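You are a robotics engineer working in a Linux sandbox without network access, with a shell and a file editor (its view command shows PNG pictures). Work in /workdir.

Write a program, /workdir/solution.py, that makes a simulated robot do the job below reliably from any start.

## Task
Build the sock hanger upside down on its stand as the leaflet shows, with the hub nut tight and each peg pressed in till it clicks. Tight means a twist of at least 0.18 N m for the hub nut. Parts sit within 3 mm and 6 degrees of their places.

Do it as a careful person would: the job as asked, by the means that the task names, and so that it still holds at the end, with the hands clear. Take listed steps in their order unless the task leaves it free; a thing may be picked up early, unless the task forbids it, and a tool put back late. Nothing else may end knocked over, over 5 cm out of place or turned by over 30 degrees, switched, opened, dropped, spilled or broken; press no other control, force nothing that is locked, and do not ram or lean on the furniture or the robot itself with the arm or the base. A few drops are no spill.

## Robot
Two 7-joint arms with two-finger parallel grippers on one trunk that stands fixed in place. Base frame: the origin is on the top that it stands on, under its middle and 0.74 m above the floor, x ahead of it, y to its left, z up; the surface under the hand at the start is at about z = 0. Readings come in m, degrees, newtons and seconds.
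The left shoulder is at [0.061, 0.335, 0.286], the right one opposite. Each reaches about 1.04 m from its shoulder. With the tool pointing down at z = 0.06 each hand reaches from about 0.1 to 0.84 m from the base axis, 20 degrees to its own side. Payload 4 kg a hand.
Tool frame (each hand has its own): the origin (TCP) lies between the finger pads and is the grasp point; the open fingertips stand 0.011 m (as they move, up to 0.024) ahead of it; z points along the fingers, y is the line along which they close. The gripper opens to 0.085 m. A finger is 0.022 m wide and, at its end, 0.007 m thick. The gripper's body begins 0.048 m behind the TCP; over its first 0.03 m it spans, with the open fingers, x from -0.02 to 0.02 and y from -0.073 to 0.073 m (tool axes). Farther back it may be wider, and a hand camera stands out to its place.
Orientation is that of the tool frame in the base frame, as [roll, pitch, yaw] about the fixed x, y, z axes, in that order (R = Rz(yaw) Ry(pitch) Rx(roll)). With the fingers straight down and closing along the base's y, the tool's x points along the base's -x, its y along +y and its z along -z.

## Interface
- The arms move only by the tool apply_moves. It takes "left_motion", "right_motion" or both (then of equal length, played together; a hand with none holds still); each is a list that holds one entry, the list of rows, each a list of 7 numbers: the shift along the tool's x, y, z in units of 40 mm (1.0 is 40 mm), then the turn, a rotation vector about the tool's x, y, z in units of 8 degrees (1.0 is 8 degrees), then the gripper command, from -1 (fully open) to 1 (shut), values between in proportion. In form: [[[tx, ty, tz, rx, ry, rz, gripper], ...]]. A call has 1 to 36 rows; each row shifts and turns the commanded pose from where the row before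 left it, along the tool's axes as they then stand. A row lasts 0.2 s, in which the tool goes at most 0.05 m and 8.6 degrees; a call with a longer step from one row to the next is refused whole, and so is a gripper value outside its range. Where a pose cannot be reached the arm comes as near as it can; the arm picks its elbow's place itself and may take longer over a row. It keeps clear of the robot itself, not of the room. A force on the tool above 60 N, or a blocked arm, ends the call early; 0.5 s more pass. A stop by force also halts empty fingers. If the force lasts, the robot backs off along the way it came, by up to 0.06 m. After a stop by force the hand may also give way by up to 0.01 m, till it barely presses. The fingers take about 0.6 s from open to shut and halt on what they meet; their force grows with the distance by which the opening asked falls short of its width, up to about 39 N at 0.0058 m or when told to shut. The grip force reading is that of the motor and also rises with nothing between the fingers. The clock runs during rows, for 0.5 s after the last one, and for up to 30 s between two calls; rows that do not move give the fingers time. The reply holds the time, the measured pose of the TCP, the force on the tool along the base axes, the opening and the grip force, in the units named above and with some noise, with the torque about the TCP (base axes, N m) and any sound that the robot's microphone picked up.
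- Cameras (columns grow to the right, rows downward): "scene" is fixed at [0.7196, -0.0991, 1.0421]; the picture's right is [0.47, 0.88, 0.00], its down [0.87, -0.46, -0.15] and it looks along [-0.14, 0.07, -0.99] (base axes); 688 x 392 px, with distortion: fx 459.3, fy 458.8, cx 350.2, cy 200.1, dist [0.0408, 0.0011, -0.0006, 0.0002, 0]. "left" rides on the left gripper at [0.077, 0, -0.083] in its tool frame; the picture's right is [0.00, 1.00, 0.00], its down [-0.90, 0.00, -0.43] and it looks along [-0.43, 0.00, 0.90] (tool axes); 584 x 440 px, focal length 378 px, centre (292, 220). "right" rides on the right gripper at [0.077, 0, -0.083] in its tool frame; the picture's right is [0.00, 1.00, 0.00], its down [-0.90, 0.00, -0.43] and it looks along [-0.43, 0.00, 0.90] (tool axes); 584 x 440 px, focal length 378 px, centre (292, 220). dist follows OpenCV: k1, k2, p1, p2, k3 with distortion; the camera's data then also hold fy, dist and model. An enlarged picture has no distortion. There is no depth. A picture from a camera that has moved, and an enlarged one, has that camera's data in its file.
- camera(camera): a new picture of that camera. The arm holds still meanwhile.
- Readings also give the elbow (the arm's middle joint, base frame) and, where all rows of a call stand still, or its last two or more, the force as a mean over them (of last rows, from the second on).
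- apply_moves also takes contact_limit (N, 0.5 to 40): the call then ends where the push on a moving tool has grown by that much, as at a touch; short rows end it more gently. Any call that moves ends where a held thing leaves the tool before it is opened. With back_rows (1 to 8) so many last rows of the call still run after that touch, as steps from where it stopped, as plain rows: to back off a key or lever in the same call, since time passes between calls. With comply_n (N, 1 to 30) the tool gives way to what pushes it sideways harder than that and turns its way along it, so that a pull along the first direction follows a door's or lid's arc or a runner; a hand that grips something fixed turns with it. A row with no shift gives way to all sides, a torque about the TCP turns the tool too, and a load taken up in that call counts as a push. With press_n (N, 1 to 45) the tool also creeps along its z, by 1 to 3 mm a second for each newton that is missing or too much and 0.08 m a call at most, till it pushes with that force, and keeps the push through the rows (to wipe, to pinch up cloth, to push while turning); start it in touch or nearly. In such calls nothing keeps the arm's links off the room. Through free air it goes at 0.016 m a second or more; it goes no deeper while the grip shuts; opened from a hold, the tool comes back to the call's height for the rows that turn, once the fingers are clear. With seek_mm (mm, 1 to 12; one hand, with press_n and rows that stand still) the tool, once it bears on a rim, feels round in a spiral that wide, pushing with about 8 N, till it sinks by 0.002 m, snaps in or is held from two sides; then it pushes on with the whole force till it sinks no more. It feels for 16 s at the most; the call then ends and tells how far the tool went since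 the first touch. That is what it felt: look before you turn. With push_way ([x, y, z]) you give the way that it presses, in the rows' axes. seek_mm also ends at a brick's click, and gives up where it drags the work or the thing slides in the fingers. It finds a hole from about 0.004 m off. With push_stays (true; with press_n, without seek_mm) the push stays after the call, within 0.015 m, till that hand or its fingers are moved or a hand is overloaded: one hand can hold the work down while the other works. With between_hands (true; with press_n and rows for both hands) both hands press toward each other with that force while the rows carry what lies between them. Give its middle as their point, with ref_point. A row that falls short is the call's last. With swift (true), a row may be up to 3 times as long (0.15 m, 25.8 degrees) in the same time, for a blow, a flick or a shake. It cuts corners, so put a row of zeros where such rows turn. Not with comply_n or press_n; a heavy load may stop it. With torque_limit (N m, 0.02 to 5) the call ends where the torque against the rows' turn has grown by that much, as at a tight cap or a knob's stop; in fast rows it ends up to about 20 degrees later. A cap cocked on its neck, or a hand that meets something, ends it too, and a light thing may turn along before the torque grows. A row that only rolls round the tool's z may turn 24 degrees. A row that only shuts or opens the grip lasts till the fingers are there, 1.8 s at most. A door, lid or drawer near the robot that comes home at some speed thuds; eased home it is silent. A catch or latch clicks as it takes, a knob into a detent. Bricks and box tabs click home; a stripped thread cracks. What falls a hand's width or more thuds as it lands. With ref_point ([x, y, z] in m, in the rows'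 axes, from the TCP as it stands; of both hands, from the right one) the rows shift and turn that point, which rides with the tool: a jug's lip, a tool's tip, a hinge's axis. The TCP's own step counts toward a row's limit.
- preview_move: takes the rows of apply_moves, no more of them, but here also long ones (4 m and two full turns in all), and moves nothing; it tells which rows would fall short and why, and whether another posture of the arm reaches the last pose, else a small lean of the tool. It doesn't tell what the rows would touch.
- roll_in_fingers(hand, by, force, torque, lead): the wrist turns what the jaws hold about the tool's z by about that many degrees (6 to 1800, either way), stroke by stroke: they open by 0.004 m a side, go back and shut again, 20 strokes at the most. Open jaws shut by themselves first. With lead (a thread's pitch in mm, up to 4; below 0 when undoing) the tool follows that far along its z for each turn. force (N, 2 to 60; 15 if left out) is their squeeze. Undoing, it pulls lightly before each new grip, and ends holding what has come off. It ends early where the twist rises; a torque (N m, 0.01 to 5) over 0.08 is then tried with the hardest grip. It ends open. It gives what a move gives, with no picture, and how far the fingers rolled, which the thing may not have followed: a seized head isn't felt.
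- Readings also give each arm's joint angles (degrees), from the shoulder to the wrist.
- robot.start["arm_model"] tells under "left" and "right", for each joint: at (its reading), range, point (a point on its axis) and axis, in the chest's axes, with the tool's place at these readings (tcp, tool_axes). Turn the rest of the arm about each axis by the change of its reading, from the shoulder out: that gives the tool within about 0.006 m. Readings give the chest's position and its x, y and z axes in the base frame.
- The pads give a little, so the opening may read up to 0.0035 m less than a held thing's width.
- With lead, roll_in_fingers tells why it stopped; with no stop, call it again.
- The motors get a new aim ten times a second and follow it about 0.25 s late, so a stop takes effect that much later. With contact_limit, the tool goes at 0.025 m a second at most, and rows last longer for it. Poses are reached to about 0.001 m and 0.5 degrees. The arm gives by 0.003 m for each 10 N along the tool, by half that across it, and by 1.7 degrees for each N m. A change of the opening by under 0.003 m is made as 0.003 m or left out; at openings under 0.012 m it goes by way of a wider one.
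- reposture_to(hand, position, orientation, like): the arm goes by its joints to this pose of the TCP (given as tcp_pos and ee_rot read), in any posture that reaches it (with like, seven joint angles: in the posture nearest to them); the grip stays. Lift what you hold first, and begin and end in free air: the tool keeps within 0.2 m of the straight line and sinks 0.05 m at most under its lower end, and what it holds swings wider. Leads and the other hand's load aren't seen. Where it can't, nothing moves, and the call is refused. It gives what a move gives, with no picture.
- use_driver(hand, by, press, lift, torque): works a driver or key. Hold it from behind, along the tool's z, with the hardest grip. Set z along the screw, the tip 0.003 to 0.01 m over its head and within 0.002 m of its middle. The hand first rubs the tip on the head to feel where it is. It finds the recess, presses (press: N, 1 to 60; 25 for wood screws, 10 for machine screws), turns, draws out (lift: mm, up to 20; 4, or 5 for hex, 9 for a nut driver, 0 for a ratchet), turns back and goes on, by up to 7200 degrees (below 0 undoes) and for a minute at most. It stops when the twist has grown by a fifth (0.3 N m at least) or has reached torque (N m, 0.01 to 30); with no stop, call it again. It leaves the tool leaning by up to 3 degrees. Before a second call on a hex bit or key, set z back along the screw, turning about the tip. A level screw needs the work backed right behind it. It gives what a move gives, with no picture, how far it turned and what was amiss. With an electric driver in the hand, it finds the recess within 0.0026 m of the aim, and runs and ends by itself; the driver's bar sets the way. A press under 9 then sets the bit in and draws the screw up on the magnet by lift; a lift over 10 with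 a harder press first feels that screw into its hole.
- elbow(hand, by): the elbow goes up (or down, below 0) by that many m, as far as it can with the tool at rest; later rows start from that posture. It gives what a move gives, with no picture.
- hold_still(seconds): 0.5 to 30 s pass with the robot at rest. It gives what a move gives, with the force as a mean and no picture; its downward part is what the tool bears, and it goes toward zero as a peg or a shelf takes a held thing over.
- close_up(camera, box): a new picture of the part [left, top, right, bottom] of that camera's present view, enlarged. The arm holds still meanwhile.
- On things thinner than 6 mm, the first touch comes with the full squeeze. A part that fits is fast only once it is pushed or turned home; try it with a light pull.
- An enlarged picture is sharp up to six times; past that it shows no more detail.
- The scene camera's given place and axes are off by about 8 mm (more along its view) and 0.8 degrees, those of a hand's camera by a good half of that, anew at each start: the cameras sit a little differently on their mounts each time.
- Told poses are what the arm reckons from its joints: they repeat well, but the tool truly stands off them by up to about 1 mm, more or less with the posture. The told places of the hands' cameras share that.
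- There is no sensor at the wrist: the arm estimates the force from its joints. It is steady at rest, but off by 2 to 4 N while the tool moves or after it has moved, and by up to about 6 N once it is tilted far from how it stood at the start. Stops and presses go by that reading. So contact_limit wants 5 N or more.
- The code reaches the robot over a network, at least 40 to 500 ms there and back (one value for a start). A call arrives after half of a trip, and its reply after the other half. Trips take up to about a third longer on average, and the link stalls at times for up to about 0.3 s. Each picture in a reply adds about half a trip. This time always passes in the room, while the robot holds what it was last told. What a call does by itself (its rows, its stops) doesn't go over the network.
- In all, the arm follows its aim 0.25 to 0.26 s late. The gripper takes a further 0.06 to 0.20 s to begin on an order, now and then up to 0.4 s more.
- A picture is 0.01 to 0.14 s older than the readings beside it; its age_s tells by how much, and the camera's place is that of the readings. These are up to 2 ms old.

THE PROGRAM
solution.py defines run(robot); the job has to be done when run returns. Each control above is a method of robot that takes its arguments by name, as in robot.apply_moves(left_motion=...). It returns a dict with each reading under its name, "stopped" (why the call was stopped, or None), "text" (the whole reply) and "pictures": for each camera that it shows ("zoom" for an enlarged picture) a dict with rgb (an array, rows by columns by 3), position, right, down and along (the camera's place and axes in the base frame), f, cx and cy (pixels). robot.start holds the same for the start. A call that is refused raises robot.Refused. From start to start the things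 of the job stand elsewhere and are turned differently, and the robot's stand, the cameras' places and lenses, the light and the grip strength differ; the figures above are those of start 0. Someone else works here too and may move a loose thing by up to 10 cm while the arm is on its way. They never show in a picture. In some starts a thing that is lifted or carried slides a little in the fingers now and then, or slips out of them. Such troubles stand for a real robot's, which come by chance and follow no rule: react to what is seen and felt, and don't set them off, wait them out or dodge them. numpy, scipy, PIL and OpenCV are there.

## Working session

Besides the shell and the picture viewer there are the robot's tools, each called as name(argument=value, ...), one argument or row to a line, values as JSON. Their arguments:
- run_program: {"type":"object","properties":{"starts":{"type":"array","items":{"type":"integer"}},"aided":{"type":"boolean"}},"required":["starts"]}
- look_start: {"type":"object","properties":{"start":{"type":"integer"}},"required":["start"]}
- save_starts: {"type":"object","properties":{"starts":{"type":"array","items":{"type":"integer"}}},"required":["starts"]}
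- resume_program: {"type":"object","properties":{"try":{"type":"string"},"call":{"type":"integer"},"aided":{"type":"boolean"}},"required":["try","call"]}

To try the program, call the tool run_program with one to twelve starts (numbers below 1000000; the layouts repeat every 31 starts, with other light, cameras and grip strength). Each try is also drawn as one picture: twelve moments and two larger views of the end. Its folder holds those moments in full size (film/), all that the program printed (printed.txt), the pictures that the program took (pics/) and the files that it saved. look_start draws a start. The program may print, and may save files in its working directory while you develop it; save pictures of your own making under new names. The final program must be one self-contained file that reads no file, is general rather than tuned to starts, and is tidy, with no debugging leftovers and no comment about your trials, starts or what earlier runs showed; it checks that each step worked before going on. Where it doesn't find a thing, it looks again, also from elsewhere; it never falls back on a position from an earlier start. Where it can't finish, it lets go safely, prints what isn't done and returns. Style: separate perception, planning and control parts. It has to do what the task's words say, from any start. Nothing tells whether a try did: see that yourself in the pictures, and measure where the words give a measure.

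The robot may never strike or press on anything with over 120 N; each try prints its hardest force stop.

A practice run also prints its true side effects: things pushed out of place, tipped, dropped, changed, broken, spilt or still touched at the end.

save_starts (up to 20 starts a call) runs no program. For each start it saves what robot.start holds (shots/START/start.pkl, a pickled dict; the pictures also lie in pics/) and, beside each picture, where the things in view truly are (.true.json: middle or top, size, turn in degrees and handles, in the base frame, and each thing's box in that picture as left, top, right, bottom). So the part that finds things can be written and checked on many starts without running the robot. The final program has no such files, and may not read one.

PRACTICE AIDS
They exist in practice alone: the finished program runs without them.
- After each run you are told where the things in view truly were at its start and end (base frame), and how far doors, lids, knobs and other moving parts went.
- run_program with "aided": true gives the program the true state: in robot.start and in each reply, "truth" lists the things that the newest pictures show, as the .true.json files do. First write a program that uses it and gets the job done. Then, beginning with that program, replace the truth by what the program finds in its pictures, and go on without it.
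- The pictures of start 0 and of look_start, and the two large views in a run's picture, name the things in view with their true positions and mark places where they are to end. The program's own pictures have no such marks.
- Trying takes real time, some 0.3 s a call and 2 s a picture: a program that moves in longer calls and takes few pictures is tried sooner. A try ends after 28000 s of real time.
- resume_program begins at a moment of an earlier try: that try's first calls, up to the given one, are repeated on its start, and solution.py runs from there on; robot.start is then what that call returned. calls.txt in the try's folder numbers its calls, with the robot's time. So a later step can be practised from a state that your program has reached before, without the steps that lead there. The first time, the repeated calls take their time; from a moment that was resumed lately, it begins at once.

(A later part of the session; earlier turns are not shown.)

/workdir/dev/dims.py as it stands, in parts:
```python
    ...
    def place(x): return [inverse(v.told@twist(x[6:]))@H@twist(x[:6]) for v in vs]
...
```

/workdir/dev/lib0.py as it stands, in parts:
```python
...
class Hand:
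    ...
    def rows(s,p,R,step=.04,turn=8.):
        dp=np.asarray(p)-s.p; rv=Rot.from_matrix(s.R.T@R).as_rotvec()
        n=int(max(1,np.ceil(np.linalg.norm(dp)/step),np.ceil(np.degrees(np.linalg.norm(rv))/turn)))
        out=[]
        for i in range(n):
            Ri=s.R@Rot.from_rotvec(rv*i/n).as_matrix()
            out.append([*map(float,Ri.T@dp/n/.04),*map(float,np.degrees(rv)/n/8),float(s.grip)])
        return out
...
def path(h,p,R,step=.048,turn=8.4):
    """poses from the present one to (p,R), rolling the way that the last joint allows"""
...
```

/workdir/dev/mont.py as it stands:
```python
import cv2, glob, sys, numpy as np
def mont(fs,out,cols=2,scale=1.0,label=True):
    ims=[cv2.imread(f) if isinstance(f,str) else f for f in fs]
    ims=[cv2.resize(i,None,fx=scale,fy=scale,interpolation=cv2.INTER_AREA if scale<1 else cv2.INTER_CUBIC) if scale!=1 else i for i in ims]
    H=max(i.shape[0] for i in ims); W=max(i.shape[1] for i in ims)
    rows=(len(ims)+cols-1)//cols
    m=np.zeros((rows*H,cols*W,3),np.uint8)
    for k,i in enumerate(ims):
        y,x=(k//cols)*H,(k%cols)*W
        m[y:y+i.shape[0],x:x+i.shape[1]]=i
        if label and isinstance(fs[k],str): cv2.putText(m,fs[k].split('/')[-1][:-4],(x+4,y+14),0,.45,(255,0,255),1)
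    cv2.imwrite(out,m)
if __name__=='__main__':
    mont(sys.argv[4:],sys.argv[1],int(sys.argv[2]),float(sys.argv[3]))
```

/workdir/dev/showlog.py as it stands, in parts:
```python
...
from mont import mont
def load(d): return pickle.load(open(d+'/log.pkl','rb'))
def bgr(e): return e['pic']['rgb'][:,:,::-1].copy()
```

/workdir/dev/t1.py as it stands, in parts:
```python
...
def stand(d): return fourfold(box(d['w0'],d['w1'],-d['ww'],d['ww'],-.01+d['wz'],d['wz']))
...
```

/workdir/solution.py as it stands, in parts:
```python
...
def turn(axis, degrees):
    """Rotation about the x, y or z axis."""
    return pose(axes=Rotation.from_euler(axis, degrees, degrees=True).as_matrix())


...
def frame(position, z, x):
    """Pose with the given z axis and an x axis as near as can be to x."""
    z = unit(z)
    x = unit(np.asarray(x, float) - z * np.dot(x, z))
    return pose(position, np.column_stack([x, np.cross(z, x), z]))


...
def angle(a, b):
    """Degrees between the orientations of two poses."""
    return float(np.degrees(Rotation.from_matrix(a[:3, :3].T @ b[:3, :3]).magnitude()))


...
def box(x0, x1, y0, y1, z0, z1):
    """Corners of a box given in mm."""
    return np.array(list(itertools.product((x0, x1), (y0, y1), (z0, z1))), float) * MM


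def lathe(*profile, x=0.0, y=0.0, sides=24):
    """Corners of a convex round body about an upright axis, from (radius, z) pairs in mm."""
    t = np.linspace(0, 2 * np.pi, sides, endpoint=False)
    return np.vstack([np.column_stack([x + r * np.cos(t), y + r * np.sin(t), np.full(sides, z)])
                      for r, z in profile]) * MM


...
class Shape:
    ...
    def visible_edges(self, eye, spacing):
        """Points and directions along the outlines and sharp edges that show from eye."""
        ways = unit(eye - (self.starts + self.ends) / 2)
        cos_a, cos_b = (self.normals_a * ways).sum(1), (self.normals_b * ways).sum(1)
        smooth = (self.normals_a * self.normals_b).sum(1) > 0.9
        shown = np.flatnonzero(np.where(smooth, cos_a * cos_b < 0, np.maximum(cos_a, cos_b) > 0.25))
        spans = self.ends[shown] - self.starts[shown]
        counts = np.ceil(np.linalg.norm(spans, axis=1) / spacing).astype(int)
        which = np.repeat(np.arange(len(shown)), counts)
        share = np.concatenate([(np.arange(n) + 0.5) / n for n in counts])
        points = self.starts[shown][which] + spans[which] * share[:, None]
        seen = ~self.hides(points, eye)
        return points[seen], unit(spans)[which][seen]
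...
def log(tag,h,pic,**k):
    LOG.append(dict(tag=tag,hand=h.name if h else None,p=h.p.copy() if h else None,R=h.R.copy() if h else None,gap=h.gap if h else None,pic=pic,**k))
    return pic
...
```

View /workdir/pics/m.png

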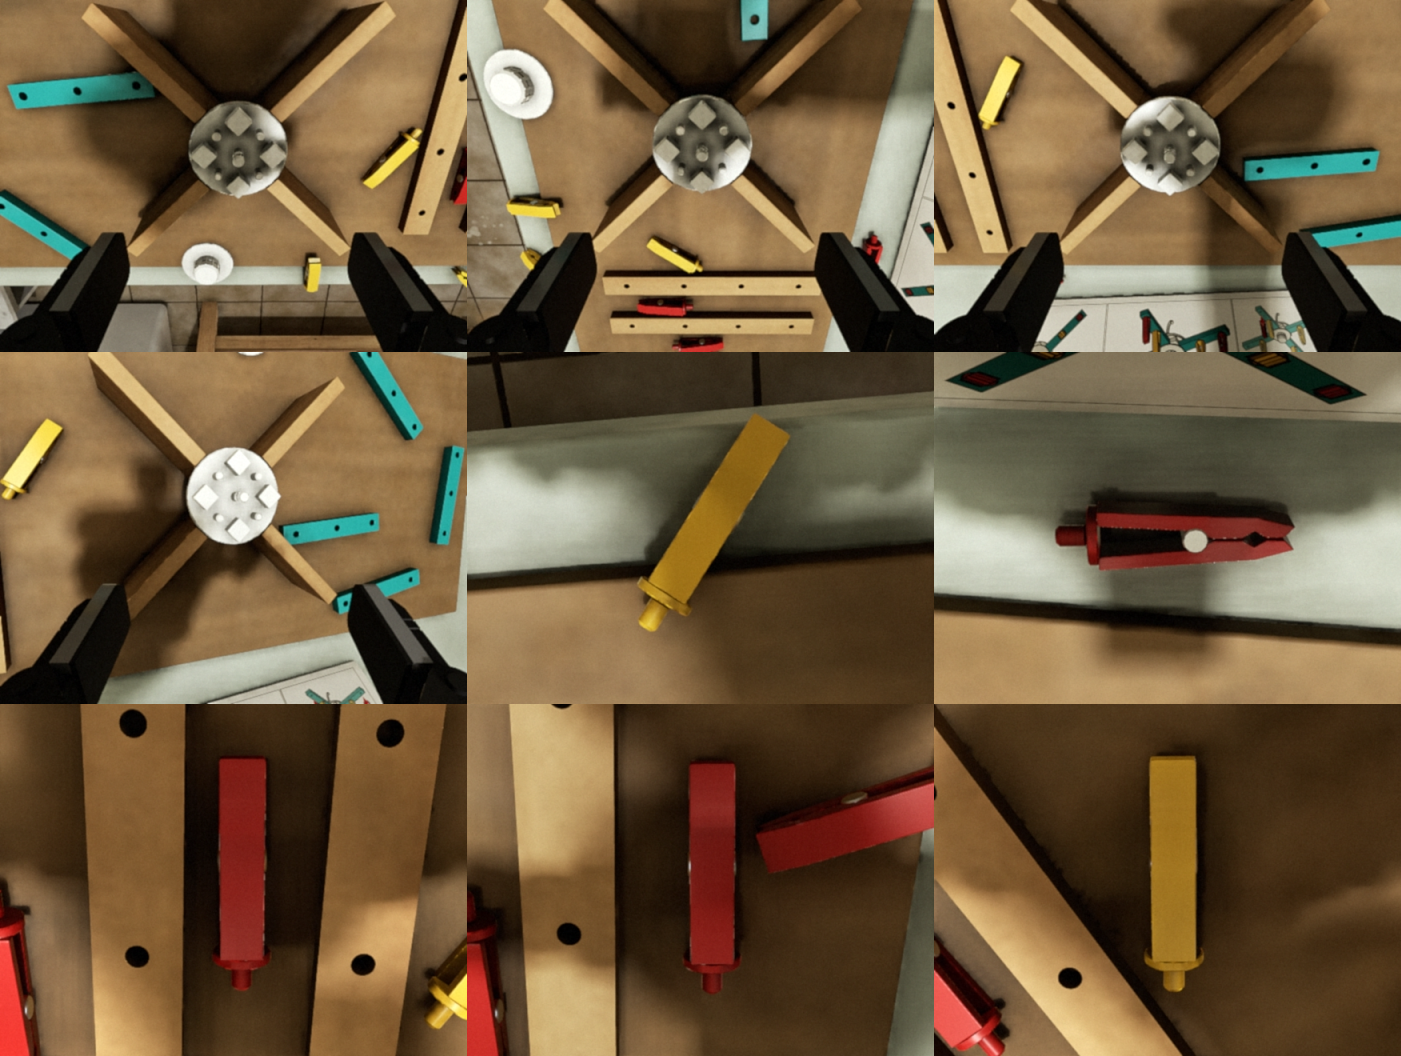

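```bash
cd /workdir; mkdir -p old; cp -r src old/src0; cp src/a_geometry.py dev/geometry0.py
cat > src/a_geometry.py <<'EOF'
"""Build the sock hanger on its stand: four arms, the hub nut, four yellow and four red pegs.

Arms are laid on the hub pins and the nut is screwed down by one hand. Each peg is picked up
by one hand and passed to the other, which holds it end on and presses it in.

Parts of this file: geometry, models, perception, planning, control and the job itself.
Poses are 4 x 4 matrices; lengths are in m unless marked as mm; angles are in degrees.
"""
import itertools
from dataclasses import dataclass
from functools import lru_cache

import cv2
import numpy as np
from scipy.ndimage import gaussian_filter1d
from scipy.spatial import ConvexHull
from scipy.spatial.transform import Rotation

# =============================================================================
# Geometry
# =============================================================================

MM = 0.001
UP = np.array([0.0, 0.0, 1.0])
SAME = np.eye(4)


def unit(v):
    v = np.asarray(v, float)
    return v / np.maximum(np.linalg.norm(v, axis=-1, keepdims=True), 1e-12)


def pose(position=(0, 0, 0), axes=None):
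    result = np.eye(4)
    result[:3, 3] = position
    if axes is not None:
        result[:3, :3] = axes
    return result


def shift(x=0.0, y=0.0, z=0.0):
    return pose((x, y, z))


def turn(axis, degrees):
    """Rotation about the x, y or z axis."""
    result = np.eye(4)
    i, j = {"x": (1, 2), "y": (2, 0), "z": (0, 1)}[axis]
    cos, sin = np.cos(np.radians(degrees)), np.sin(np.radians(degrees))
    result[[i, i, j, j], [i, j, i, j]] = cos, -sin, sin, cos
    return result


def twist(six):
    """Pose from a shift and a rotation vector in degrees."""
    return pose(six[:3], Rotation.from_rotvec(six[3:6], degrees=True).as_matrix())


def untwist(a):
    return np.concatenate([a[:3, 3], Rotation.from_matrix(a[:3, :3]).as_rotvec(degrees=True)])


def frame(position, z, x):
    """Pose with the given z axis and an x axis as near as can be to x."""
    z = unit(z)
    x = unit(np.asarray(x, float) - z * np.dot(x, z))
    return pose(position, np.column_stack([x, np.cross(z, x), z]))


def inverse(a):
    return pose(-a[:3, :3].T @ a[:3, 3], a[:3, :3].T)


def apply(a, points):
    return np.asarray(points, float) @ a[:3, :3].T + a[:3, 3]


def heading(degrees):
    return np.array([np.cos(np.radians(degrees)), np.sin(np.radians(degrees)), 0.0])


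def yaw_of(v):
    return float(np.degrees(np.arctan2(v[1], v[0])))


def wrap(degrees, period=360.0):
    return (degrees + period / 2) % period - period / 2


def flat_pose(position, yaw):
    return pose(position) @ turn("z", yaw)


def tool_down(position, yaw):
    return frame(position, -UP, heading(yaw))


def distance(a, b):
    return float(np.linalg.norm(a[:3, 3] - b[:3, 3]))


def spacing_on_plan(a, b):
    return float(np.linalg.norm(a[:2, 3] - b[:2, 3]))


def angle(a, b):
    """Degrees between the orientations of two poses."""
    return float(np.degrees(np.arccos(np.clip(((a[:3, :3] * b[:3, :3]).sum() - 1) / 2, -1, 1))))


def angle_between(u, v):
    return float(np.degrees(np.arccos(np.clip(unit(u) @ unit(v), -1, 1))))


def ramp(values, low, high):
    return np.clip((values - low) / (high - low), 0, 1)


def box(x0, x1, y0, y1, z0, z1):
    """Corners of a box given in mm."""
    return np.array(list(itertools.product((x0, x1), (y0, y1), (z0, z1))), float) * MM


def lathe(*profile, x=0.0, y=0.0, sides=24):
    """Corners of a convex round body about an upright axis, from (radius, z) pairs in mm."""
    t = np.linspace(0, 2 * np.pi, sides, endpoint=False)
    return np.vstack([np.column_stack([x + r * np.cos(t), y + r * np.sin(t), np.full(sides, z)])
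                      for r, z in profile]) * MM


def prism(half_width, *outline):
    """Corners of a body that extends along x, from (y, z) pairs in mm."""
    return np.array([(x, y, z) for x in (-half_width, half_width) for y, z in outline]) * MM


def fourfold(corners):
    return [apply(turn("z", 90 * k), corners) for k in range(4)]


def padded(tables):
    """Stacks tables of unequal length by repeating their rows."""
    length = max(len(table) for table in tables)
    return np.array([np.resize(table, (length, table.shape[1])) for table in tables])


class Solid:
    """A set of convex bodies, kept as corners and face planes."""

    def __init__(self, corners, planes=None):
        if planes is None:
            planes = [np.unique(ConvexHull(body).equations.round(7), axis=0) for body in corners]
        self.corners = corners if isinstance(corners, np.ndarray) else padded(corners)
        self.planes = planes if isinstance(planes, np.ndarray) else padded(planes)

    @staticmethod
    def union(solids):
        return Solid([body for s in solids for body in s.corners], [body for s in solids for body in s.planes])

    def at(self, place):
        normals = self.planes[..., :3] @ place[:3, :3].T
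        offsets = self.planes[..., 3] - normals @ place[:3, 3]
        return Solid(apply(place, self.corners), np.dstack([normals, offsets]))

    def beyond(self, other):
        """For each pair of bodies, how far the other's lies outside the best face of this one's."""
        heights = self.planes[..., :3].reshape(-1, 3) @ other.corners.reshape(-1, 3).T
        heights = heights.reshape(self.planes.shape[:2] + other.corners.shape[:2]).min(axis=3)
        return (heights + self.planes[..., 3:]).max(axis=1)

    def gaps(self, other):
        """For each pair of bodies, a lower bound of their distance; below 0 where they overlap."""
        return np.maximum(self.beyond(other), other.beyond(self).T)

    def hides(self, points, eye):
        """Which of the points lie behind or inside one of the bodies, as seen from eye."""
        normals = self.planes[..., :3]
        height = normals @ points.T + self.planes[..., 3:] + 0.1 * MM
        slope = normals @ (eye - points).T
        reach = -height / np.where(np.abs(slope) < 1e-12, 1e-12, slope)
        enter = np.where(slope < 0, reach, 0.0).max(axis=1)
        leave = np.where(slope >= 0, reach, 1.0).min(axis=1)
        return (np.maximum(enter, 0) < np.minimum(leave, 1)).any(axis=0)


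class Shape:
    """The edges of convex bodies and of bores in them (x, y, z, radius in mm, and facing)."""

    def __init__(self, bodies, bores=(), spacing=1.0 * MM):
        self.solid, self.spacing, edges = Solid(bodies), spacing, []
        for corners in bodies:
            hull = ConvexHull(corners)
            normals = hull.equations[:, :3]
            for i, others in enumerate(hull.neighbors):
                for k, j in enumerate(others):
                    if j > i and normals[i] @ normals[j] < 0.9999:
                        a, b = corners[np.delete(hull.simplices[i], k)]
                        edges.append((a, b, normals[i], normals[j]))
        for x, y, z, radius, facing in bores:
            rim = lathe((radius, z), x=x, y=y, sides=16)
            edges += [(a, b, facing * UP, -facing * UP) for a, b in zip(rim, np.roll(rim, 1, axis=0))]
        self.starts, self.ends, self.normals_a, self.normals_b = np.transpose(edges, (1, 0, 2))

    def visible_edges(self, eye):
        """Points and directions along the outlines and sharp edges that show from eye."""
        ways = unit(eye - (self.starts + self.ends) / 2)
        cos_a, cos_b = (self.normals_a * ways).sum(1), (self.normals_b * ways).sum(1)
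        smooth = (self.normals_a * self.normals_b).sum(1) > 0.9
        shown = np.flatnonzero(np.where(smooth, cos_a * cos_b < 0, np.maximum(cos_a, cos_b) > 0.25))
        spans = self.ends[shown] - self.starts[shown]
        counts = np.ceil(np.linalg.norm(spans, axis=1) / self.spacing).astype(int)
        which = np.repeat(np.arange(len(shown)), counts)
        share = (np.arange(len(which)) - (np.cumsum(counts) - counts)[which] + 0.5) / counts[which]
        points = self.starts[shown][which] + spans[which] * share[:, None]
        seen = ~self.solid.hides(points, eye)
        return points[seen], unit(spans)[which][seen]
EOF
cat > src/b_models.py <<'EOF'


# =============================================================================
# Models of the kit, of what stands around it and of the gripper (tables in mm)
# =============================================================================

# The board's origin is on the table under the hub; its x runs toward the two peg rails.
BOARD_TOP, STAND_TOP = 12 * MM, 76 * MM
SLAB = box(-350, 350, -165, 165, 0, 12)
RAILS = [box(x - 13, x + 13, -111, 134, 12, 23.5) for x in (185.3, 250.3)]
WALLS = [apply(turn("z", 45), wall) for wall in fourfold(box(36.3, 130, -6, 6, 12, 76))]
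BOARD = Shape([SLAB] + RAILS + WALLS, spacing=5 * MM)
GROUND = Solid([box(-2000, 2000, -2000, 2000, -50, 0), SLAB] + RAILS)
STAND = Solid(WALLS + [lathe((38, 12), (38, 87), sides=8), lathe((4.5, 76), (4.5, 95.5), sides=8)])
HUB_ON_BOARD = shift(z=STAND_TOP) @ turn("z", 45)

# The hub's origin is the middle of its disc's top; its x runs through a pin.
HUB = Shape([lathe((36, -4.5), (36, 0), sides=48), lathe((4, 0), (4, 18.5), (3, 19.5), sides=12)]
            + fourfold(box(10.7, 23.8, 10.7, 23.8, 0, 9.2))
            + fourfold(lathe((3, 0), (3, 10), (2, 11), x=21, sides=12)), spacing=1.5 * MM)

# The leaflet's origin is the middle of its lower edge; it leans back along its y.
SHEET = np.array([(-210, 0, 4), (210, 0, 4), (210, 150, 263), (-210, 150, 263)]) * MM
LEAFLET = Shape([np.vstack([SHEET, SHEET + [0, 0.5 * MM, 0]])], spacing=8 * MM)
EASEL = Solid([np.vstack([SHEET + [0, 0, 3 * MM], box(-210, 210, 0, 193, 0, 1)])])

# An arm's x runs outward, from its pin hole to its middle and outer peg holes.
PIN_HOLE, MIDDLE_HOLE, OUTER_HOLE = -50.7, -3.6, 46.4
ARM_BODY = box(-60.5, 60.5, -10, 10, -6, 6)
ARM_ON_HUB = shift(x=(21 - PIN_HOLE) * MM, z=6 * MM)

# The nut's origin is the middle of its underside.
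NUT_ON_HUB, NUT_ON_STUD = shift(z=12 * MM), shift(z=19 * MM)

# A peg's z runs from its jaws to its stem; its flat flanks face along y.
PEG_HALF_LENGTH, PEG_COLLAR, PEG_STEM = 33.5 * MM, 24.4 * MM, 9.1 * MM
PEG_BODY = np.array([(sx * half, sy * 6.05, z) for half, z in ((3.1, -33.5), (5.75, -22.9), (8, 21.4))
                     for sx in (-1, 1) for sy in (-1, 1)]) * MM


@dataclass(frozen=True, eq=False)
class Kind:
    name: str
    count: int
    shape: Shape
    solid: Solid
    footprint: tuple
    """Length and width of the patch of colour that it shows from above."""


PEG_SHAPE = Shape([PEG_BODY, lathe((8.25, 21.4), (8.25, 24.4)),
                   lathe((2.9, 24.4), (2.9, 32.7), (2.1, 33.5), sides=16)])
PEG_SOLID = Solid([box(-7, 7, -6.1, 6.1, -33.5, 21.4), lathe((8.6, 21.4), (8.6, 24.4), sides=8),
                   box(-2.9, 2.9, -2.9, 2.9, 24.4, 33.5)])
ARM = Kind("arm", 4, Shape([ARM_BODY], [(x, 0, 6, 3.55, 1) for x in (PIN_HOLE, MIDDLE_HOLE, OUTER_HOLE)]),
           Solid([ARM_BODY]), (121 * MM, 20 * MM))
NUT = Kind("hub nut", 1,
           Shape([lathe((29, 0), (29, 2.2), sides=48), lathe((14, 2.2), (14, 19), (12, 21), sides=32)]),
           Solid([lathe((30.5, 0), (30.5, 2.2), sides=8), lathe((15, 2.2), (15, 21), sides=8)]),
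           (58 * MM, 58 * MM))
YELLOW_PEG = Kind("yellow peg", 4, PEG_SHAPE, PEG_SOLID, (61 * MM, 13 * MM))
RED_PEG = Kind("red peg", 4, PEG_SHAPE, PEG_SOLID, (61 * MM, 13 * MM))
KINDS = (ARM, NUT, YELLOW_PEG, RED_PEG)
PEG_HOLES = {YELLOW_PEG: MIDDLE_HOLE * MM, RED_PEG: OUTER_HOLE * MM}


@dataclass(eq=False)
class Part:
    kind: Kind
    pose: np.ndarray
    score: float = 1.0

    def solid(self):
        return self.kind.solid.at(self.pose)


def arm_seat(hub, index):
    return hub @ turn("z", 90 * index) @ ARM_ON_HUB


def peg_seat(arm, kind):
    return arm @ shift(x=PEG_HOLES[kind], z=6 * MM + PEG_COLLAR) @ turn("x", 180)


TRUNK = Solid([lathe((75, 0), (75, 500), sides=8)])
FULL_OPENING = 85 * MM
CAMERA_ON_TOOL = pose((0.077, 0, -0.083), np.column_stack([(0, 1, 0), (-0.9027, 0, -0.4303), (-0.4303, 0, 0.9027)]))
FINGER_BODIES, HAND_BODIES = 4, 11
"""How many of the gripper's first bodies are its fingers, and how many the hand camera can see."""


def fingertip(opening):
    """How far the fingertips stand ahead of the TCP."""
    return float(np.sqrt((57.5 * MM) ** 2 - (opening / 2 - 5.5 * MM) ** 2)) - 33.2 * MM


def gripper(opening):
    return gripper_for_mm(round(opening / MM))


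@lru_cache(maxsize=None)
def gripper_for_mm(opening):
    y, z = opening / 2, fingertip(opening * MM) / MM
    crank = np.arcsin((y - 5.5) / 57.5) - 0.59
    knee_y, knee_z = 30.6 + 31.8 * np.cos(crank), -83.4 - 31.8 * np.sin(crank) * 1.15 + 0.0
    one_side = [prism(11, (y, z), (y + 7, z), (y + 7, z - 38), (y, z - 38)),
                prism(10, (y + 7, z - 5.5), (y + 11, z - 5.5), (y + 14, z - 9), (y + 14, z - 38), (y + 7, z - 38)),
                prism(13.5, (y + 2, z - 38), (y + 14, z - 36), (y + 30, z - 46), (y + 32, z - 56), (y + 2, z - 50)),
                prism(13.5, (y + 20, z - 50), (y + 32, z - 49), (knee_y + 8, knee_z), (knee_y, knee_z - 8),
                      (knee_y - 8, knee_z)),
                prism(19.5, (y + 2, z - 40), (y + 13, z - 42), (19, -78), (7, -78))]
    return Solid([body * [1, side, 1] for body in one_side for side in (1, -1)]
                 + [box(-20, 20, -37, 37, -78, -48), box(-14, 14, -62, 62, -92, -72),
                    lathe((44, -140), (42, -78), sides=8), lathe((55, -230), (52, -140), sides=8),
                    box(40, 98, -25, 25, -120, -78)])
EOF
python - <<'EOF'
import numpy as np
for w in (0,12,30,60,85):
    a=w/2-4.9; b=np.sqrt(57.1**2-a*a); th=np.arctan2(37.6,43)-np.arctan2(a,b)
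    print(w,round(np.degrees(th),1),30.6+31.5*np.cos(th)+4.1*np.sin(th),54.9+31.5*np.sin(th)-4.1*np.cos(th)-138.3, 10.8+b-43, np.sqrt(57.5**2-(w/2-5.5)**2)-33.2)
EOF
```

```text
0 46.1 55.39991373438302 -63.549955194832435 24.689366317441085 24.036352085016738
12 40.1 57.346939065263136 -66.2634527795387 24.8894035701898 24.297826045860198
30 31.0 59.71712289308484 -70.70145069588679 23.99964412698715 23.5097875150313
60 15.1 62.08119819221259 -79.15804757421412 19.08742535943874 18.81922721455981
85 -0.0 62.09870647182791 -87.50992586327622 10.772665730671164 10.814202253363625
```

```bash
cd /workdir; python - <<'EOF'
s=open('src/b_models.py').read()
s=s.replace("""    crank = np.arcsin((y - 5.5) / 57.5) - 0.59
    knee_y, knee_z = 30.6 + 31.8 * np.cos(crank), -83.4 - 31.8 * np.sin(crank) * 1.15 + 0.0
""","""    crank = np.radians(33.8) - np.arcsin((y - 5) / 57.1)
    knee_y, knee_z = 30.6 + 31.8 * np.cos(crank), -83.4 + 31.8 * np.sin(crank)
""").replace("- 33.2 * MM","- 32.8 * MM")
open('src/b_models.py','w').write(s)
EOF
cat > src/c_perception.py <<'EOF'


# =============================================================================
# Perception
# =============================================================================

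class View:
    """A picture, its camera, and the fingers that stand in it."""

    def __init__(self, picture, correction=SAME, opening=None):
        self.tones = picture["rgb"].astype(np.float32)
        axes = np.column_stack([picture[key] for key in ("right", "down", "along")])
        self.told = pose(picture["position"], Rotation.from_matrix(axes).as_matrix())
        self.pose = self.told @ correction
        self.focal = np.array([picture["f"], picture.get("fy", picture["f"])])
        self.centre = np.array([picture["cx"], picture["cy"]]) - 0.5
        self.dist = np.array(picture.get("dist", np.zeros(5)), float)
        self.tool = self.told @ inverse(CAMERA_ON_TOOL)
        self.fingers = [] if opening is None else [gripper(opening).first(SEEN_BODIES).at(self.tool)]

    @property
    def eye(self):
        return self.pose[:3, 3]

    def pixels(self, local):
        """Pixels of points given in the camera's axes."""
        x, y = np.moveaxis(local[..., :2] / np.maximum(local[..., 2:], 0.01), -1, 0)
        k1, k2, p1, p2, k3 = self.dist
        r2 = x * x + y * y
        radial = 1 + r2 * (k1 + r2 * (k2 + r2 * k3))
        return np.stack([x * radial + 2 * p1 * x * y + p2 * (r2 + 2 * x * x),
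                         y * radial + p1 * (r2 + 2 * y * y) + 2 * p2 * x * y], axis=-1) * self.focal + self.centre

    def project(self, points):
        return self.pixels(apply(inverse(self.pose), points))

    def contains(self, pixels, margin=0):
        size = np.array(self.tones.shape[1::-1])
        return ((pixels >= margin) & (pixels <= size - 1 - margin)).all(axis=-1)

    def shows(self, points, hidden_by=()):
        points = np.reshape(points, (-1, 3))
        seen = self.contains(self.project(points), 3)
        for solid in self.fingers + list(hidden_by):
            seen &= ~solid.hides(points, self.eye)
        return seen

    def open_area(self, hidden_by):
        """Mask of the picture: 1 where none of the solids stands in the way."""
        mask = np.ones(self.tones.shape[:2], np.float32)
        for solid in self.fingers + list(hidden_by):
            for corners in self.project(solid.corners):
                cv2.fillConvexPoly(mask, cv2.convexHull(np.clip(corners, -1e4, 1e4).astype(np.int32)), 0)
        return mask


def sample(image, pixels):
    """Values of an image at a two-dimensional table of pixels; 0 outside it."""
    return cv2.remap(image, pixels.astype(np.float32), None, cv2.INTER_LINEAR)


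class Plan:
    """A level rectangle of the room, drawn to scale from one view."""

    def __init__(self, view, place, half_length, half_width, step):
        self.place, self.step = place @ shift(-half_length, -half_width), step
        columns, rows = np.meshgrid(np.arange(0, 2 * half_length, step), np.arange(0, 2 * half_width, step))
        self.pixels = view.project(apply(self.place, np.dstack([columns, rows, np.zeros_like(rows)])))

    def draw(self, image):
        return sample(image, self.pixels)

    def pose_at(self, row, column, yaw=0.0):
        return self.place @ shift(column * self.step, row * self.step) @ turn("z", yaw)


# ----- Fitting models to the edges in pictures -----

def find_edges(view, pixels, normals, reach):
    """Offset along each normal of the clearest colour step within reach (px), and its strength."""
    blur = max(0.8, reach / 10)
    half = int(reach + 3 * blur) + 1
    steps = np.arange(-half, half + 1)
    along = normals[:, ::-1] * [1, -1]
    limit = np.array(view.tones.shape[1::-1]) - 1
    profile = np.mean([sample(view.tones, np.clip((pixels + along * side * blur)[:, None]
                                                  + normals[:, None] * steps[:, None], 0, limit))
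                       for side in (-1.5, -0.5, 0.5, 1.5)], axis=0)
    slope = gaussian_filter1d(profile, blur, axis=1, order=1) * blur * 2.5 / (profile.mean(axis=1, keepdims=True) + 30)
    grey = slope.mean(axis=2, keepdims=True)
    strength = np.sqrt(grey[..., 0] ** 2 + 3 * ((slope - grey) ** 2).sum(axis=2))
    inner, offsets = strength[:, 1:-1], steps[1:-1]
    peak = (inner >= strength[:, :-2]) & (inner >= strength[:, 2:]) & (np.abs(offsets) <= reach)
    best = (np.sqrt(inner) * np.exp(-0.5 * (offsets / reach) ** 2) * peak).argmax(axis=1)
    rows = np.arange(len(best))
    before, at, after = (strength[rows, best + k] for k in range(3))
    fine = np.clip(0.5 * (before - after) / np.minimum(before - 2 * at + after, -1e-9), -0.5, 0.5)
    return offsets[best] + fine, at * peak[rows, best]


class Sight:
    """The edges of one shape as they should show in one view, and the picture's edges near them."""

    def __init__(self, view, shape, hidden_by=()):
        self.view, self.shape, self.hidden_by = view, shape, hidden_by

    def lay_out(self, local):
        """Takes the shape's pose in the camera's axes; returns the pixels of its edges."""
        points, ways = self.shape.visible_edges(inverse(local)[:3, 3])
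        seen = self.view.shows(apply(self.view.pose @ local, points), self.hidden_by)
        self.points = points[seen]
        pixels = self.view.pixels(apply(local, self.points))
        ahead = self.view.pixels(apply(local, self.points + ways[seen] * 0.1 * MM))
        self.normals = unit(ahead - pixels)[:, ::-1] * [1, -1]
        return pixels

    def match(self, local, reach):
        pixels = self.lay_out(local)
        self.found, self.strength, self.slack = pixels, np.zeros(0), np.zeros(0)
        if len(pixels):
            reach = float(np.clip(reach * self.view.focal[0] / max(local[2, 3], 0.05), 2.0, 80.0))
            offsets, self.strength = find_edges(self.view, pixels, self.normals, reach)
            self.found, self.slack = pixels + self.normals * offsets[:, None], np.full(len(pixels), reach / 4)

    def misses(self, local):
        return ((self.view.pixels(apply(local, self.points)) - self.found) * self.normals).sum(axis=1)


def fit_edges(sights, locals_of, spread, reaches):
    """Finds the parameters, about 0 within spread, that bring the shapes onto their edges.

    locals_of gives each shape's pose in its camera's axes; reaches (mm) narrow the search step
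    by step. Returns the parameters and the share of the expected edges that were found.
    """
    spread = np.asarray(spread, float)
    x = np.zeros(len(spread))

    def misses(values):
        return np.concatenate([sight.misses(local) for sight, local in zip(sights, locals_of(values))])

    for reach in reaches:
        for sight, local in zip(sights, locals_of(x)):
            sight.match(local, reach * MM)
        strength = np.concatenate([sight.strength for sight in sights])
        slack = np.concatenate([sight.slack for sight in sights])
        if len(strength) < 25:
            return x, 0.0
        base = misses(x)
        slopes = np.column_stack([(misses(x + way * spread * 1e-3) - base) / 1e-3 for way in np.eye(len(x))])
        trust, step = np.minimum(strength / 0.25, 1) ** 2 / (4 * slack) ** 2, np.zeros(len(x))
        for leniency in (4, 2, 1.4, 1, 1, 1):
            weights = trust / (1 + ((base + slopes @ step) / (slack * leniency)) ** 2) ** 2
            step = -np.linalg.solve(slopes.T @ (slopes * weights[:, None]) + np.eye(len(x)),
                                    slopes.T @ (weights * base) + x / spread)
        x = x + step * spread
    return x, float(((np.abs(misses(x)) < 2 * slack) * np.minimum(strength / 0.15, 1)).mean())


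NEAR, FINE = (6, 4.5, 3, 2, 1.5, 1, 0.7, 0.5), (3, 2, 1.5, 1, 0.7, 0.5, 0.5)


def fit_pose(views, shape, guess, spread, reaches=FINE, hidden_by=(), axes=None):
    """Fits a pose near guess. spread holds three shifts (mm) and three turns, along the given
    axes or else the shape's own. Returns the pose and its score."""
    about = guess if axes is None else pose(guess[:3, 3], axes[:3, :3])
    rest = inverse(about) @ guess
    lefts = [inverse(view.pose) @ about for view in views]
    x, score = fit_edges([Sight(view, shape, hidden_by) for view in views],
                         lambda values: [left @ twist(values) @ rest for left in lefts],
                         np.maximum(spread, 1e-3) * [MM, MM, MM, 1, 1, 1], reaches)
    return about @ twist(x) @ rest, score


def search_pose(view, shape, guess, half_range, step, yaws=(0,), hidden_by=()):
    """Of the level shifts and turns of guess, the one whose edges the picture supports best."""
    local = inverse(view.pose) @ guess
    sight = Sight(view, shape, hidden_by)
    if not len(sight.lay_out(local)):
        return guess
    blur = max(1.0, 0.6 * step * view.focal[0] / local[2, 3])
    smooth = cv2.GaussianBlur(np.log(view.tones + 20), (0, 0), blur)
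    slope_x, slope_y = (cv2.Sobel(smooth, cv2.CV_32F, *order, scale=blur / 3.2) for order in ((1, 0), (0, 1)))
    offsets = np.arange(-half_range, half_range + step / 2, step)
    shifts = np.array(list(itertools.product(offsets, offsets, [0.0])))
    best, best_support = guess, -1.0
    for yaw in yaws:
        pixels = view.project(apply(guess @ turn("z", yaw), sight.points) + shifts[:, None])
        across = sample(slope_x, pixels) * sight.normals[:, :1] + sample(slope_y, pixels) * sight.normals[:, 1:]
        support = np.sqrt(np.minimum(np.linalg.norm(across, axis=2), 0.6)).mean(axis=1)
        if support.max() > best_support:
            best, best_support = pose(shifts[support.argmax()]) @ guess @ turn("z", yaw), support.max()
    return best


# ----- The board, the leaflet and the cameras' true places -----

def bar_kernel(length, width, border, yaw, step):
    """Filter for a turned rectangle: the means over it and over a border round it."""
    half = int(np.hypot(length / 2 + border, width / 2 + border) / step) + 1
    y, x = np.mgrid[-half:half + 1, -half:half + 1] * step
    cos, sin = heading(yaw)[:2]
    outside = np.maximum(np.abs(x * cos + y * sin) - length / 2, np.abs(y * cos - x * sin) - width / 2)
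    inner = ramp(outside, step / 2, -step / 2)
    outer = ramp(outside, border + step / 2, border - step / 2) - inner
    return (inner / inner.sum()).astype(np.float32), (outer / outer.sum()).astype(np.float32)


def find_board(view):
    """The brown board on the pale table, from the scene camera. Returns its pose and score."""
    plan = Plan(view, shift(0.5, 0, BOARD_TOP), 0.7, 0.8, 8 * MM)
    warmth = plan.draw(np.log((view.tones[..., 0] + 8) / (view.tones[..., 1] + 8)).clip(-0.1, 0.4))
    best, best_support = None, -1.0
    for yaw in range(0, 180, 3):
        inner, outer = bar_kernel(0.70, 0.33, 0.03, yaw, plan.step)
        support = cv2.filter2D(warmth, -1, inner - outer, borderType=cv2.BORDER_CONSTANT)
        if support.max() > best_support:
            best, best_support = plan.pose_at(*np.unravel_index(support.argmax(), support.shape), yaw), support.max()
    return max((fit_pose([view], BOARD, best @ shift(z=-BOARD_TOP) @ turn("z", flip), (15, 15, 12, 0.7, 0.7, 3),
                         (20, 14, 10, 7, 5, 4, 3)) for flip in (0, 180)), key=lambda fit: fit[1])


def find_leaflet(view, board):
    """The printed sheet that leans beside the board. Returns its pose and score."""
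    light = np.log(view.tones.mean(axis=2) + 20)
    ink = (cv2.morphologyEx(light, cv2.MORPH_BLACKHAT, np.ones((7, 7), np.uint8)) > 0.3).astype(np.float32)
    paper = cv2.morphologyEx(light, cv2.MORPH_CLOSE, np.ones((9, 9), np.uint8)) > np.percentile(light, 60)
    printed = cv2.morphologyEx(ink * paper, cv2.MORPH_CLOSE, np.ones((25, 25), np.uint8))
    evidence = (printed - 0.4) * view.open_area([BOARD.solid.at(board)])
    across, up = np.meshgrid(np.linspace(0.03, 0.97, 16), np.linspace(0.03, 0.97, 11))
    grid = SHEET[0] + across.reshape(-1, 1) * (SHEET[1] - SHEET[0]) + up.reshape(-1, 1) * (SHEET[3] - SHEET[0])
    places = [board @ turn("z", side) @ flat_pose((x, y, 0), yaw) for side in (0, 180) for yaw in (-12, -6, 0, 6, 12)
              for x in np.arange(-0.3, 0.31, 0.02) for y in np.arange(0.17, 0.36, 0.02)]
    support = sample(evidence, view.project(np.array([apply(place, grid) for place in places]))).sum(axis=1)
    guess = search_pose(view, LEAFLET, places[support.argmax()], 36 * MM, 4 * MM, np.arange(-9, 10, 1.5))
    return fit_pose([view], LEAFLET, guess, (5, 5, 0, 0, 0, 1), (7, 5, 5))


def calibrate(views, board):
    """Fits a hand camera's place on its mount to several views of the stand.

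    Returns the camera's correction, the poses of board and hub, and the score.
    """
    hub = search_pose(views[0], HUB, board @ HUB_ON_BOARD, 32 * MM, 2 * MM)
    board = flat_pose([*hub[:2, 3], 0], yaw_of(board[:3, 0]))
    first = views[0].told[:3, 3]
    sights = [Sight(view, shape) for view in views for shape in (BOARD, HUB)]
    lefts = [inverse(view.told) for view in views]

    def unpack(x):
        placed = board @ flat_pose(x[6:9], x[9])
        return twist(x[:6]), placed, placed @ HUB_ON_BOARD @ flat_pose((x[10], x[11], 0), x[12])

    def locals_of(x):
        correction, *placed = unpack(x)
        return [inverse(correction) @ left @ place for left in lefts for place in placed]

    spread = [5 * MM] * 3 + [0.6] * 3 + [6 * MM, 6 * MM, 3 * MM, 1.0] + [0.5 * MM, 0.5 * MM, 2.0]
    x, score = fit_edges(sights, locals_of, spread, (16, 12, 9, 6, 4, 3, 2, 1.5, 1, 0.7))
    return (*unpack(x), score)


# ----- Loose parts -----

def colour_maps(tones):
    """For each kind of part, how much each pixel has its colour, from 0 to 1."""
    tones = cv2.GaussianBlur(tones, (0, 0), 0.7)
    scale = np.sqrt(tones.max(axis=2) + 20)
    warm, sunny = (tones[..., 0] - tones[..., 1]) / scale, (tones[..., 1] - tones[..., 2]) / scale
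    return {ARM: ramp(-warm, 2.2, 3.6) * ramp(sunny + warm, -0.3, -1.5),
            YELLOW_PEG: ramp(sunny - warm, 1.5, 2.8) * ramp(sunny, 2.8, 3.8) * ramp(warm, -0.8, 0.0),
            RED_PEG: ramp(warm - sunny, 2.0, 3.6) * ramp(sunny / np.maximum(warm, 0.1), 0.5, 0.3)}


def find_bars(patch, footprint, step):
    """Rectangles of the given size in a map of one colour, as (row, column, yaw, support)."""
    length, width = footprint
    margin = int(length / 2 / step)
    area = length * width / step ** 2
    count, labels, stats, _ = cv2.connectedComponentsWithStats((patch > 0.4).astype(np.uint8))
    kernels = {yaw: inner - 0.5 * outer for yaw in range(0, 180, 6)
               for inner, outer in [bar_kernel(length, width, 5 * MM, yaw, step)]}
    patch, bars = patch.copy(), []
    for left, top, wide, high, size in stats[1:]:
        if not 0.12 * area < size < 6 * area:
            continue
        top_left = max(top - margin, 0), max(left - margin, 0)
        crop = patch[top_left[0]:top + high + margin, top_left[1]:left + wide + margin]
        while crop[top - top_left[0]:, left - top_left[1]:][:high, :wide].sum() > 0.12 * area:
            supports = np.array([cv2.filter2D(crop, -1, kernel, borderType=cv2.BORDER_CONSTANT)
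                                 for kernel in kernels.values()])
            which, row, column = np.unravel_index(supports.argmax(), supports.shape)
            if supports.max() < 0.25:
                break
            yaw = list(kernels)[which]
            bars.append((row + top_left[0], column + top_left[1], yaw, float(supports.max())))
            outline = cv2.boxPoints(((float(column), float(row)), (length / step + 4, width / step + 3), yaw))
            cv2.fillConvexPoly(crop, outline.round().astype(np.int32), 0)
    return bars


def find_discs(tones, usable, step):
    """White discs of the nut's size in a plan, as (row, column, yaw, support)."""
    smooth = cv2.GaussianBlur(np.log(tones + 20), (0, 0), 0.8)
    pale = ramp(np.ptp(smooth, axis=2), 0.35, 0.2) * usable
    half = int(34 * MM / step)
    y, x = np.mgrid[-half:half + 1, -half:half + 1] * step
    radius = np.hypot(x, y) + 1e-9
    disc = (radius < 26 * MM) / np.float32((radius < 26 * MM).sum())
    ring = np.exp(-0.5 * ((radius - 29 * MM) / (1.5 * MM)) ** 2)
    slope_x, slope_y = (cv2.Sobel(smooth[..., 2], cv2.CV_32F, *order) for order in ((1, 0), (0, 1)))
    steep = (np.hypot(slope_x, slope_y) + 0.15) / np.maximum(cv2.erode(usable, np.ones((5, 5))), 1e-6)
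    rim = -sum(cv2.filter2D(slope / steep, -1, ring * way / radius / ring.sum())
               for slope, way in ((slope_x, x), (slope_y, y)))
    support = rim * ramp(cv2.filter2D(pale, -1, disc), 0.4, 0.8)
    peaks = (support > 0.25) & (support >= cv2.dilate(support, np.ones((half, half))))
    return [(row, column, 0.0, float(support[row, column])) for row, column in np.argwhere(peaks)]


def find_parts(view, board, hidden_by, level=0.022):
    """Rough places of the loose parts in a view: middles on the given level, x along their length."""
    plan = Plan(view, board @ shift(z=level), 0.56, 0.36, 2 * MM)
    usable = plan.draw(view.open_area(hidden_by))
    found = {kind: find_bars(plan.draw(colour) * usable, kind.footprint, plan.step)
             for kind, colour in colour_maps(view.tones).items()}
    found[NUT] = find_discs(plan.draw(view.tones), usable, plan.step)
    return [Part(kind, plan.pose_at(row, column, yaw), support)
            for kind, hits in found.items() for row, column, yaw, support in hits]
EOF
python - <<'EOF'
s=open('/workdir/src/a_geometry.py').read()
s=s.replace("""    def at(self, place):
        normals""","""    def first(self, count):
        return Solid(self.corners[:count], self.planes[:count])

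    def at(self, place):
        normals""")
open('/workdir/src/a_geometry.py','w').write(s)
s=open('/workdir/src/b_models.py').read()
s=s.replace("FINGER_BODIES, HAND_BODIES = 4, 11","FINGER_BODIES, SEEN_BODIES = 4, 10")
open('/workdir/src/b_models.py','w').write(s)
EOF
cat > dev/core.py <<'EOF'
import os; os.environ.setdefault('OMP_NUM_THREADS','1')
import glob, json, pickle, sys, time
for _f in sorted(glob.glob('/workdir/src/*.py')):
    exec(compile(open(_f).read(),_f,'exec'))
sys.path.insert(0,'/workdir/dev')
from mont import mont
np.set_printoptions(precision=3,suppress=True,linewidth=200)
def load(d): return pickle.load(open('/workdir/runs/'+d+'/log.pkl','rb'))
def shot(i): return pickle.load(open('/workdir/shots/%d/start.pkl'%i,'rb'))
def truth(i): return json.load(open('/workdir/shots/%d/pics/000_scene.true.json'%i))['things']
def true_board(T):
    t=[t for t in T if 'board' in t['name']][0]; return flat_pose(t['centre'][:2]+[0],t['yaw'])
def true_leaflet(T):
    t=[t for t in T if 'leaflet' in t['name']][0]; return flat_pose(t['centre'][:2]+[0],t['yaw'])@shift(y=-.0965)
def img(v): return np.clip(v.tones[:,:,::-1],0,255).astype(np.uint8).copy()
def draw(v,shape,W,im=None,col=(0,255,0),hidden_by=()):
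    im=img(v) if im is None else im
    for u in Sight(v,shape,hidden_by).lay_out(inverse(v.pose)@W).round().astype(int): im[u[1],u[0]]=col
    return im
def draw_solid(v,solid,im,col=(255,0,255)):
    for c in v.project(solid.corners): cv2.polylines(im,[cv2.convexHull(np.clip(c,-1e4,1e4).astype(np.int32))],True,col,1)
    return im
COL={ARM:(255,255,0),NUT:(255,255,255),YELLOW_PEG:(0,255,255),RED_PEG:(0,0,255)}
def draw_parts(v,parts,im):
    for p in parts:
        l,w=p.kind.footprint
        u=v.project(apply(p.pose,[(l/2,w/2,0),(-l/2,w/2,0),(-l/2,-w/2,0),(l/2,-w/2,0)])).round().astype(np.int32)
        cv2.polylines(im,[u],True,COL[p.kind],1); cv2.putText(im,'%d'%(p.score*100),tuple(map(int,u[0])),0,.4,(0,255,0),1)
    return im
EOF
cat > dev/t5.py <<'EOF'
from core import *
ims=[]
for i in range(12):
    st=shot(i); T=truth(i); v=View(st['pictures']['scene'])
    t0=time.process_time(); B,s=find_board(v); t1=time.process_time()
    Bt=true_board(T); corr=inverse(v.told)@Bt@inverse(B)@v.told
    v=View(st['pictures']['scene'],corr)
    Lf,sl=find_leaflet(v,Bt); t2=time.process_time()
    parts=find_parts(v,Bt,[EASEL.at(Lf),HUB.solid.at(Bt@HUB_ON_BOARD)]); t3=time.process_time()
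    print(i,'board',untwist(inverse(Bt)@B)*[1e3,1e3,1e3,1,1,1],round(s,2),'leaf',(untwist(inverse(true_leaflet(T))@Lf)*[1e3,1e3,1e3,1,1,1])[[0,1,5]],round(sl,2),[sum(p.kind is k for p in parts) for k in KINDS],'%.2f %.2f %.2f'%(t1-t0,t2-t1,t3-t2))
    im=draw(v,BOARD,Bt); draw_solid(v,LEAFLET.solid.at(Lf),im); ims.append(draw_parts(v,parts,im))
mont(ims,'/workdir/pics/t5.png',cols=3)
EOF
cd dev; python t5.py
```

```text
0 board [  2.795  -7.715 -16.763  -0.174  -0.304  -0.217] 0.92 leaf [-49.221   7.478  -2.596] 0.49 [4, 46, 4, 4] 0.24 0.27 0.36
1 board [ -3.341  11.801 -20.331   0.326  -0.209   0.436] 0.88 leaf [25.554 -5.257 -0.624] 0.51 [4, 45, 4, 4] 0.24 0.27 0.38
2 board [14.687  3.971 11.616  0.164 -0.361 -0.085] 0.84 leaf [ 0.726 -6.519 -0.433] 0.56 [4, 31, 4, 4] 0.25 0.29 0.36
3 board [-5.389  2.084  4.602  0.422  0.018 -0.013] 0.87 leaf [ 1.239  1.55  -0.001] 0.93 [4, 50, 4, 4] 0.24 0.23 0.35
4 board [  0.934 -25.198  -0.359  -0.529  -0.147  -0.214] 0.93 leaf [ 3.604 17.295 -3.15 ] 0.58 [4, 86, 4, 4] 0.22 0.24 0.37
5 board [-10.355  15.314  -8.314   0.488   0.282   0.487] 0.84 leaf [-32.22    2.758  -0.212] 0.6 [4, 49, 4, 4] 0.22 0.21 0.35
6 board [ -6.286 -13.737   4.793  -0.213   0.403  -0.039] 0.89 leaf [ 0.876 -5.493  0.543] 0.6 [3, 53, 4, 4] 0.23 0.27 0.33
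7 board [13.784 12.807 -9.092  0.379 -0.195  0.702] 0.88 leaf [ 4.604 -8.905  2.561] 0.56 [4, 33, 4, 4] 0.22 0.25 0.37
8 board [ 7.161 -5.95  -8.612 -0.001 -0.039 -0.785] 0.98 leaf [-122.525   45.114  -12.06 ] 0.47 [4, 52, 4, 4] 0.23 0.22 0.36
9 board [-3.949 13.103 -4.951  0.32   0.157  1.178] 0.97 leaf [51.062  7.003 23.431] 0.36 [4, 68, 5, 4] 0.22 0.22 0.41
10 board [ 4.704  8.763 -6.211  0.228 -0.303  0.64 ] 0.92 leaf [-0.113  1.879  0.039] 0.87 [4, 44, 4, 5] 0.23 0.21 0.42
11 board [-21.154   0.42   18.89    0.454   0.572   0.378] 0.93 leaf [-172.343   67.665  -20.967] 0.29 [4, 22, 4, 4] 0.26 0.28 0.40
```

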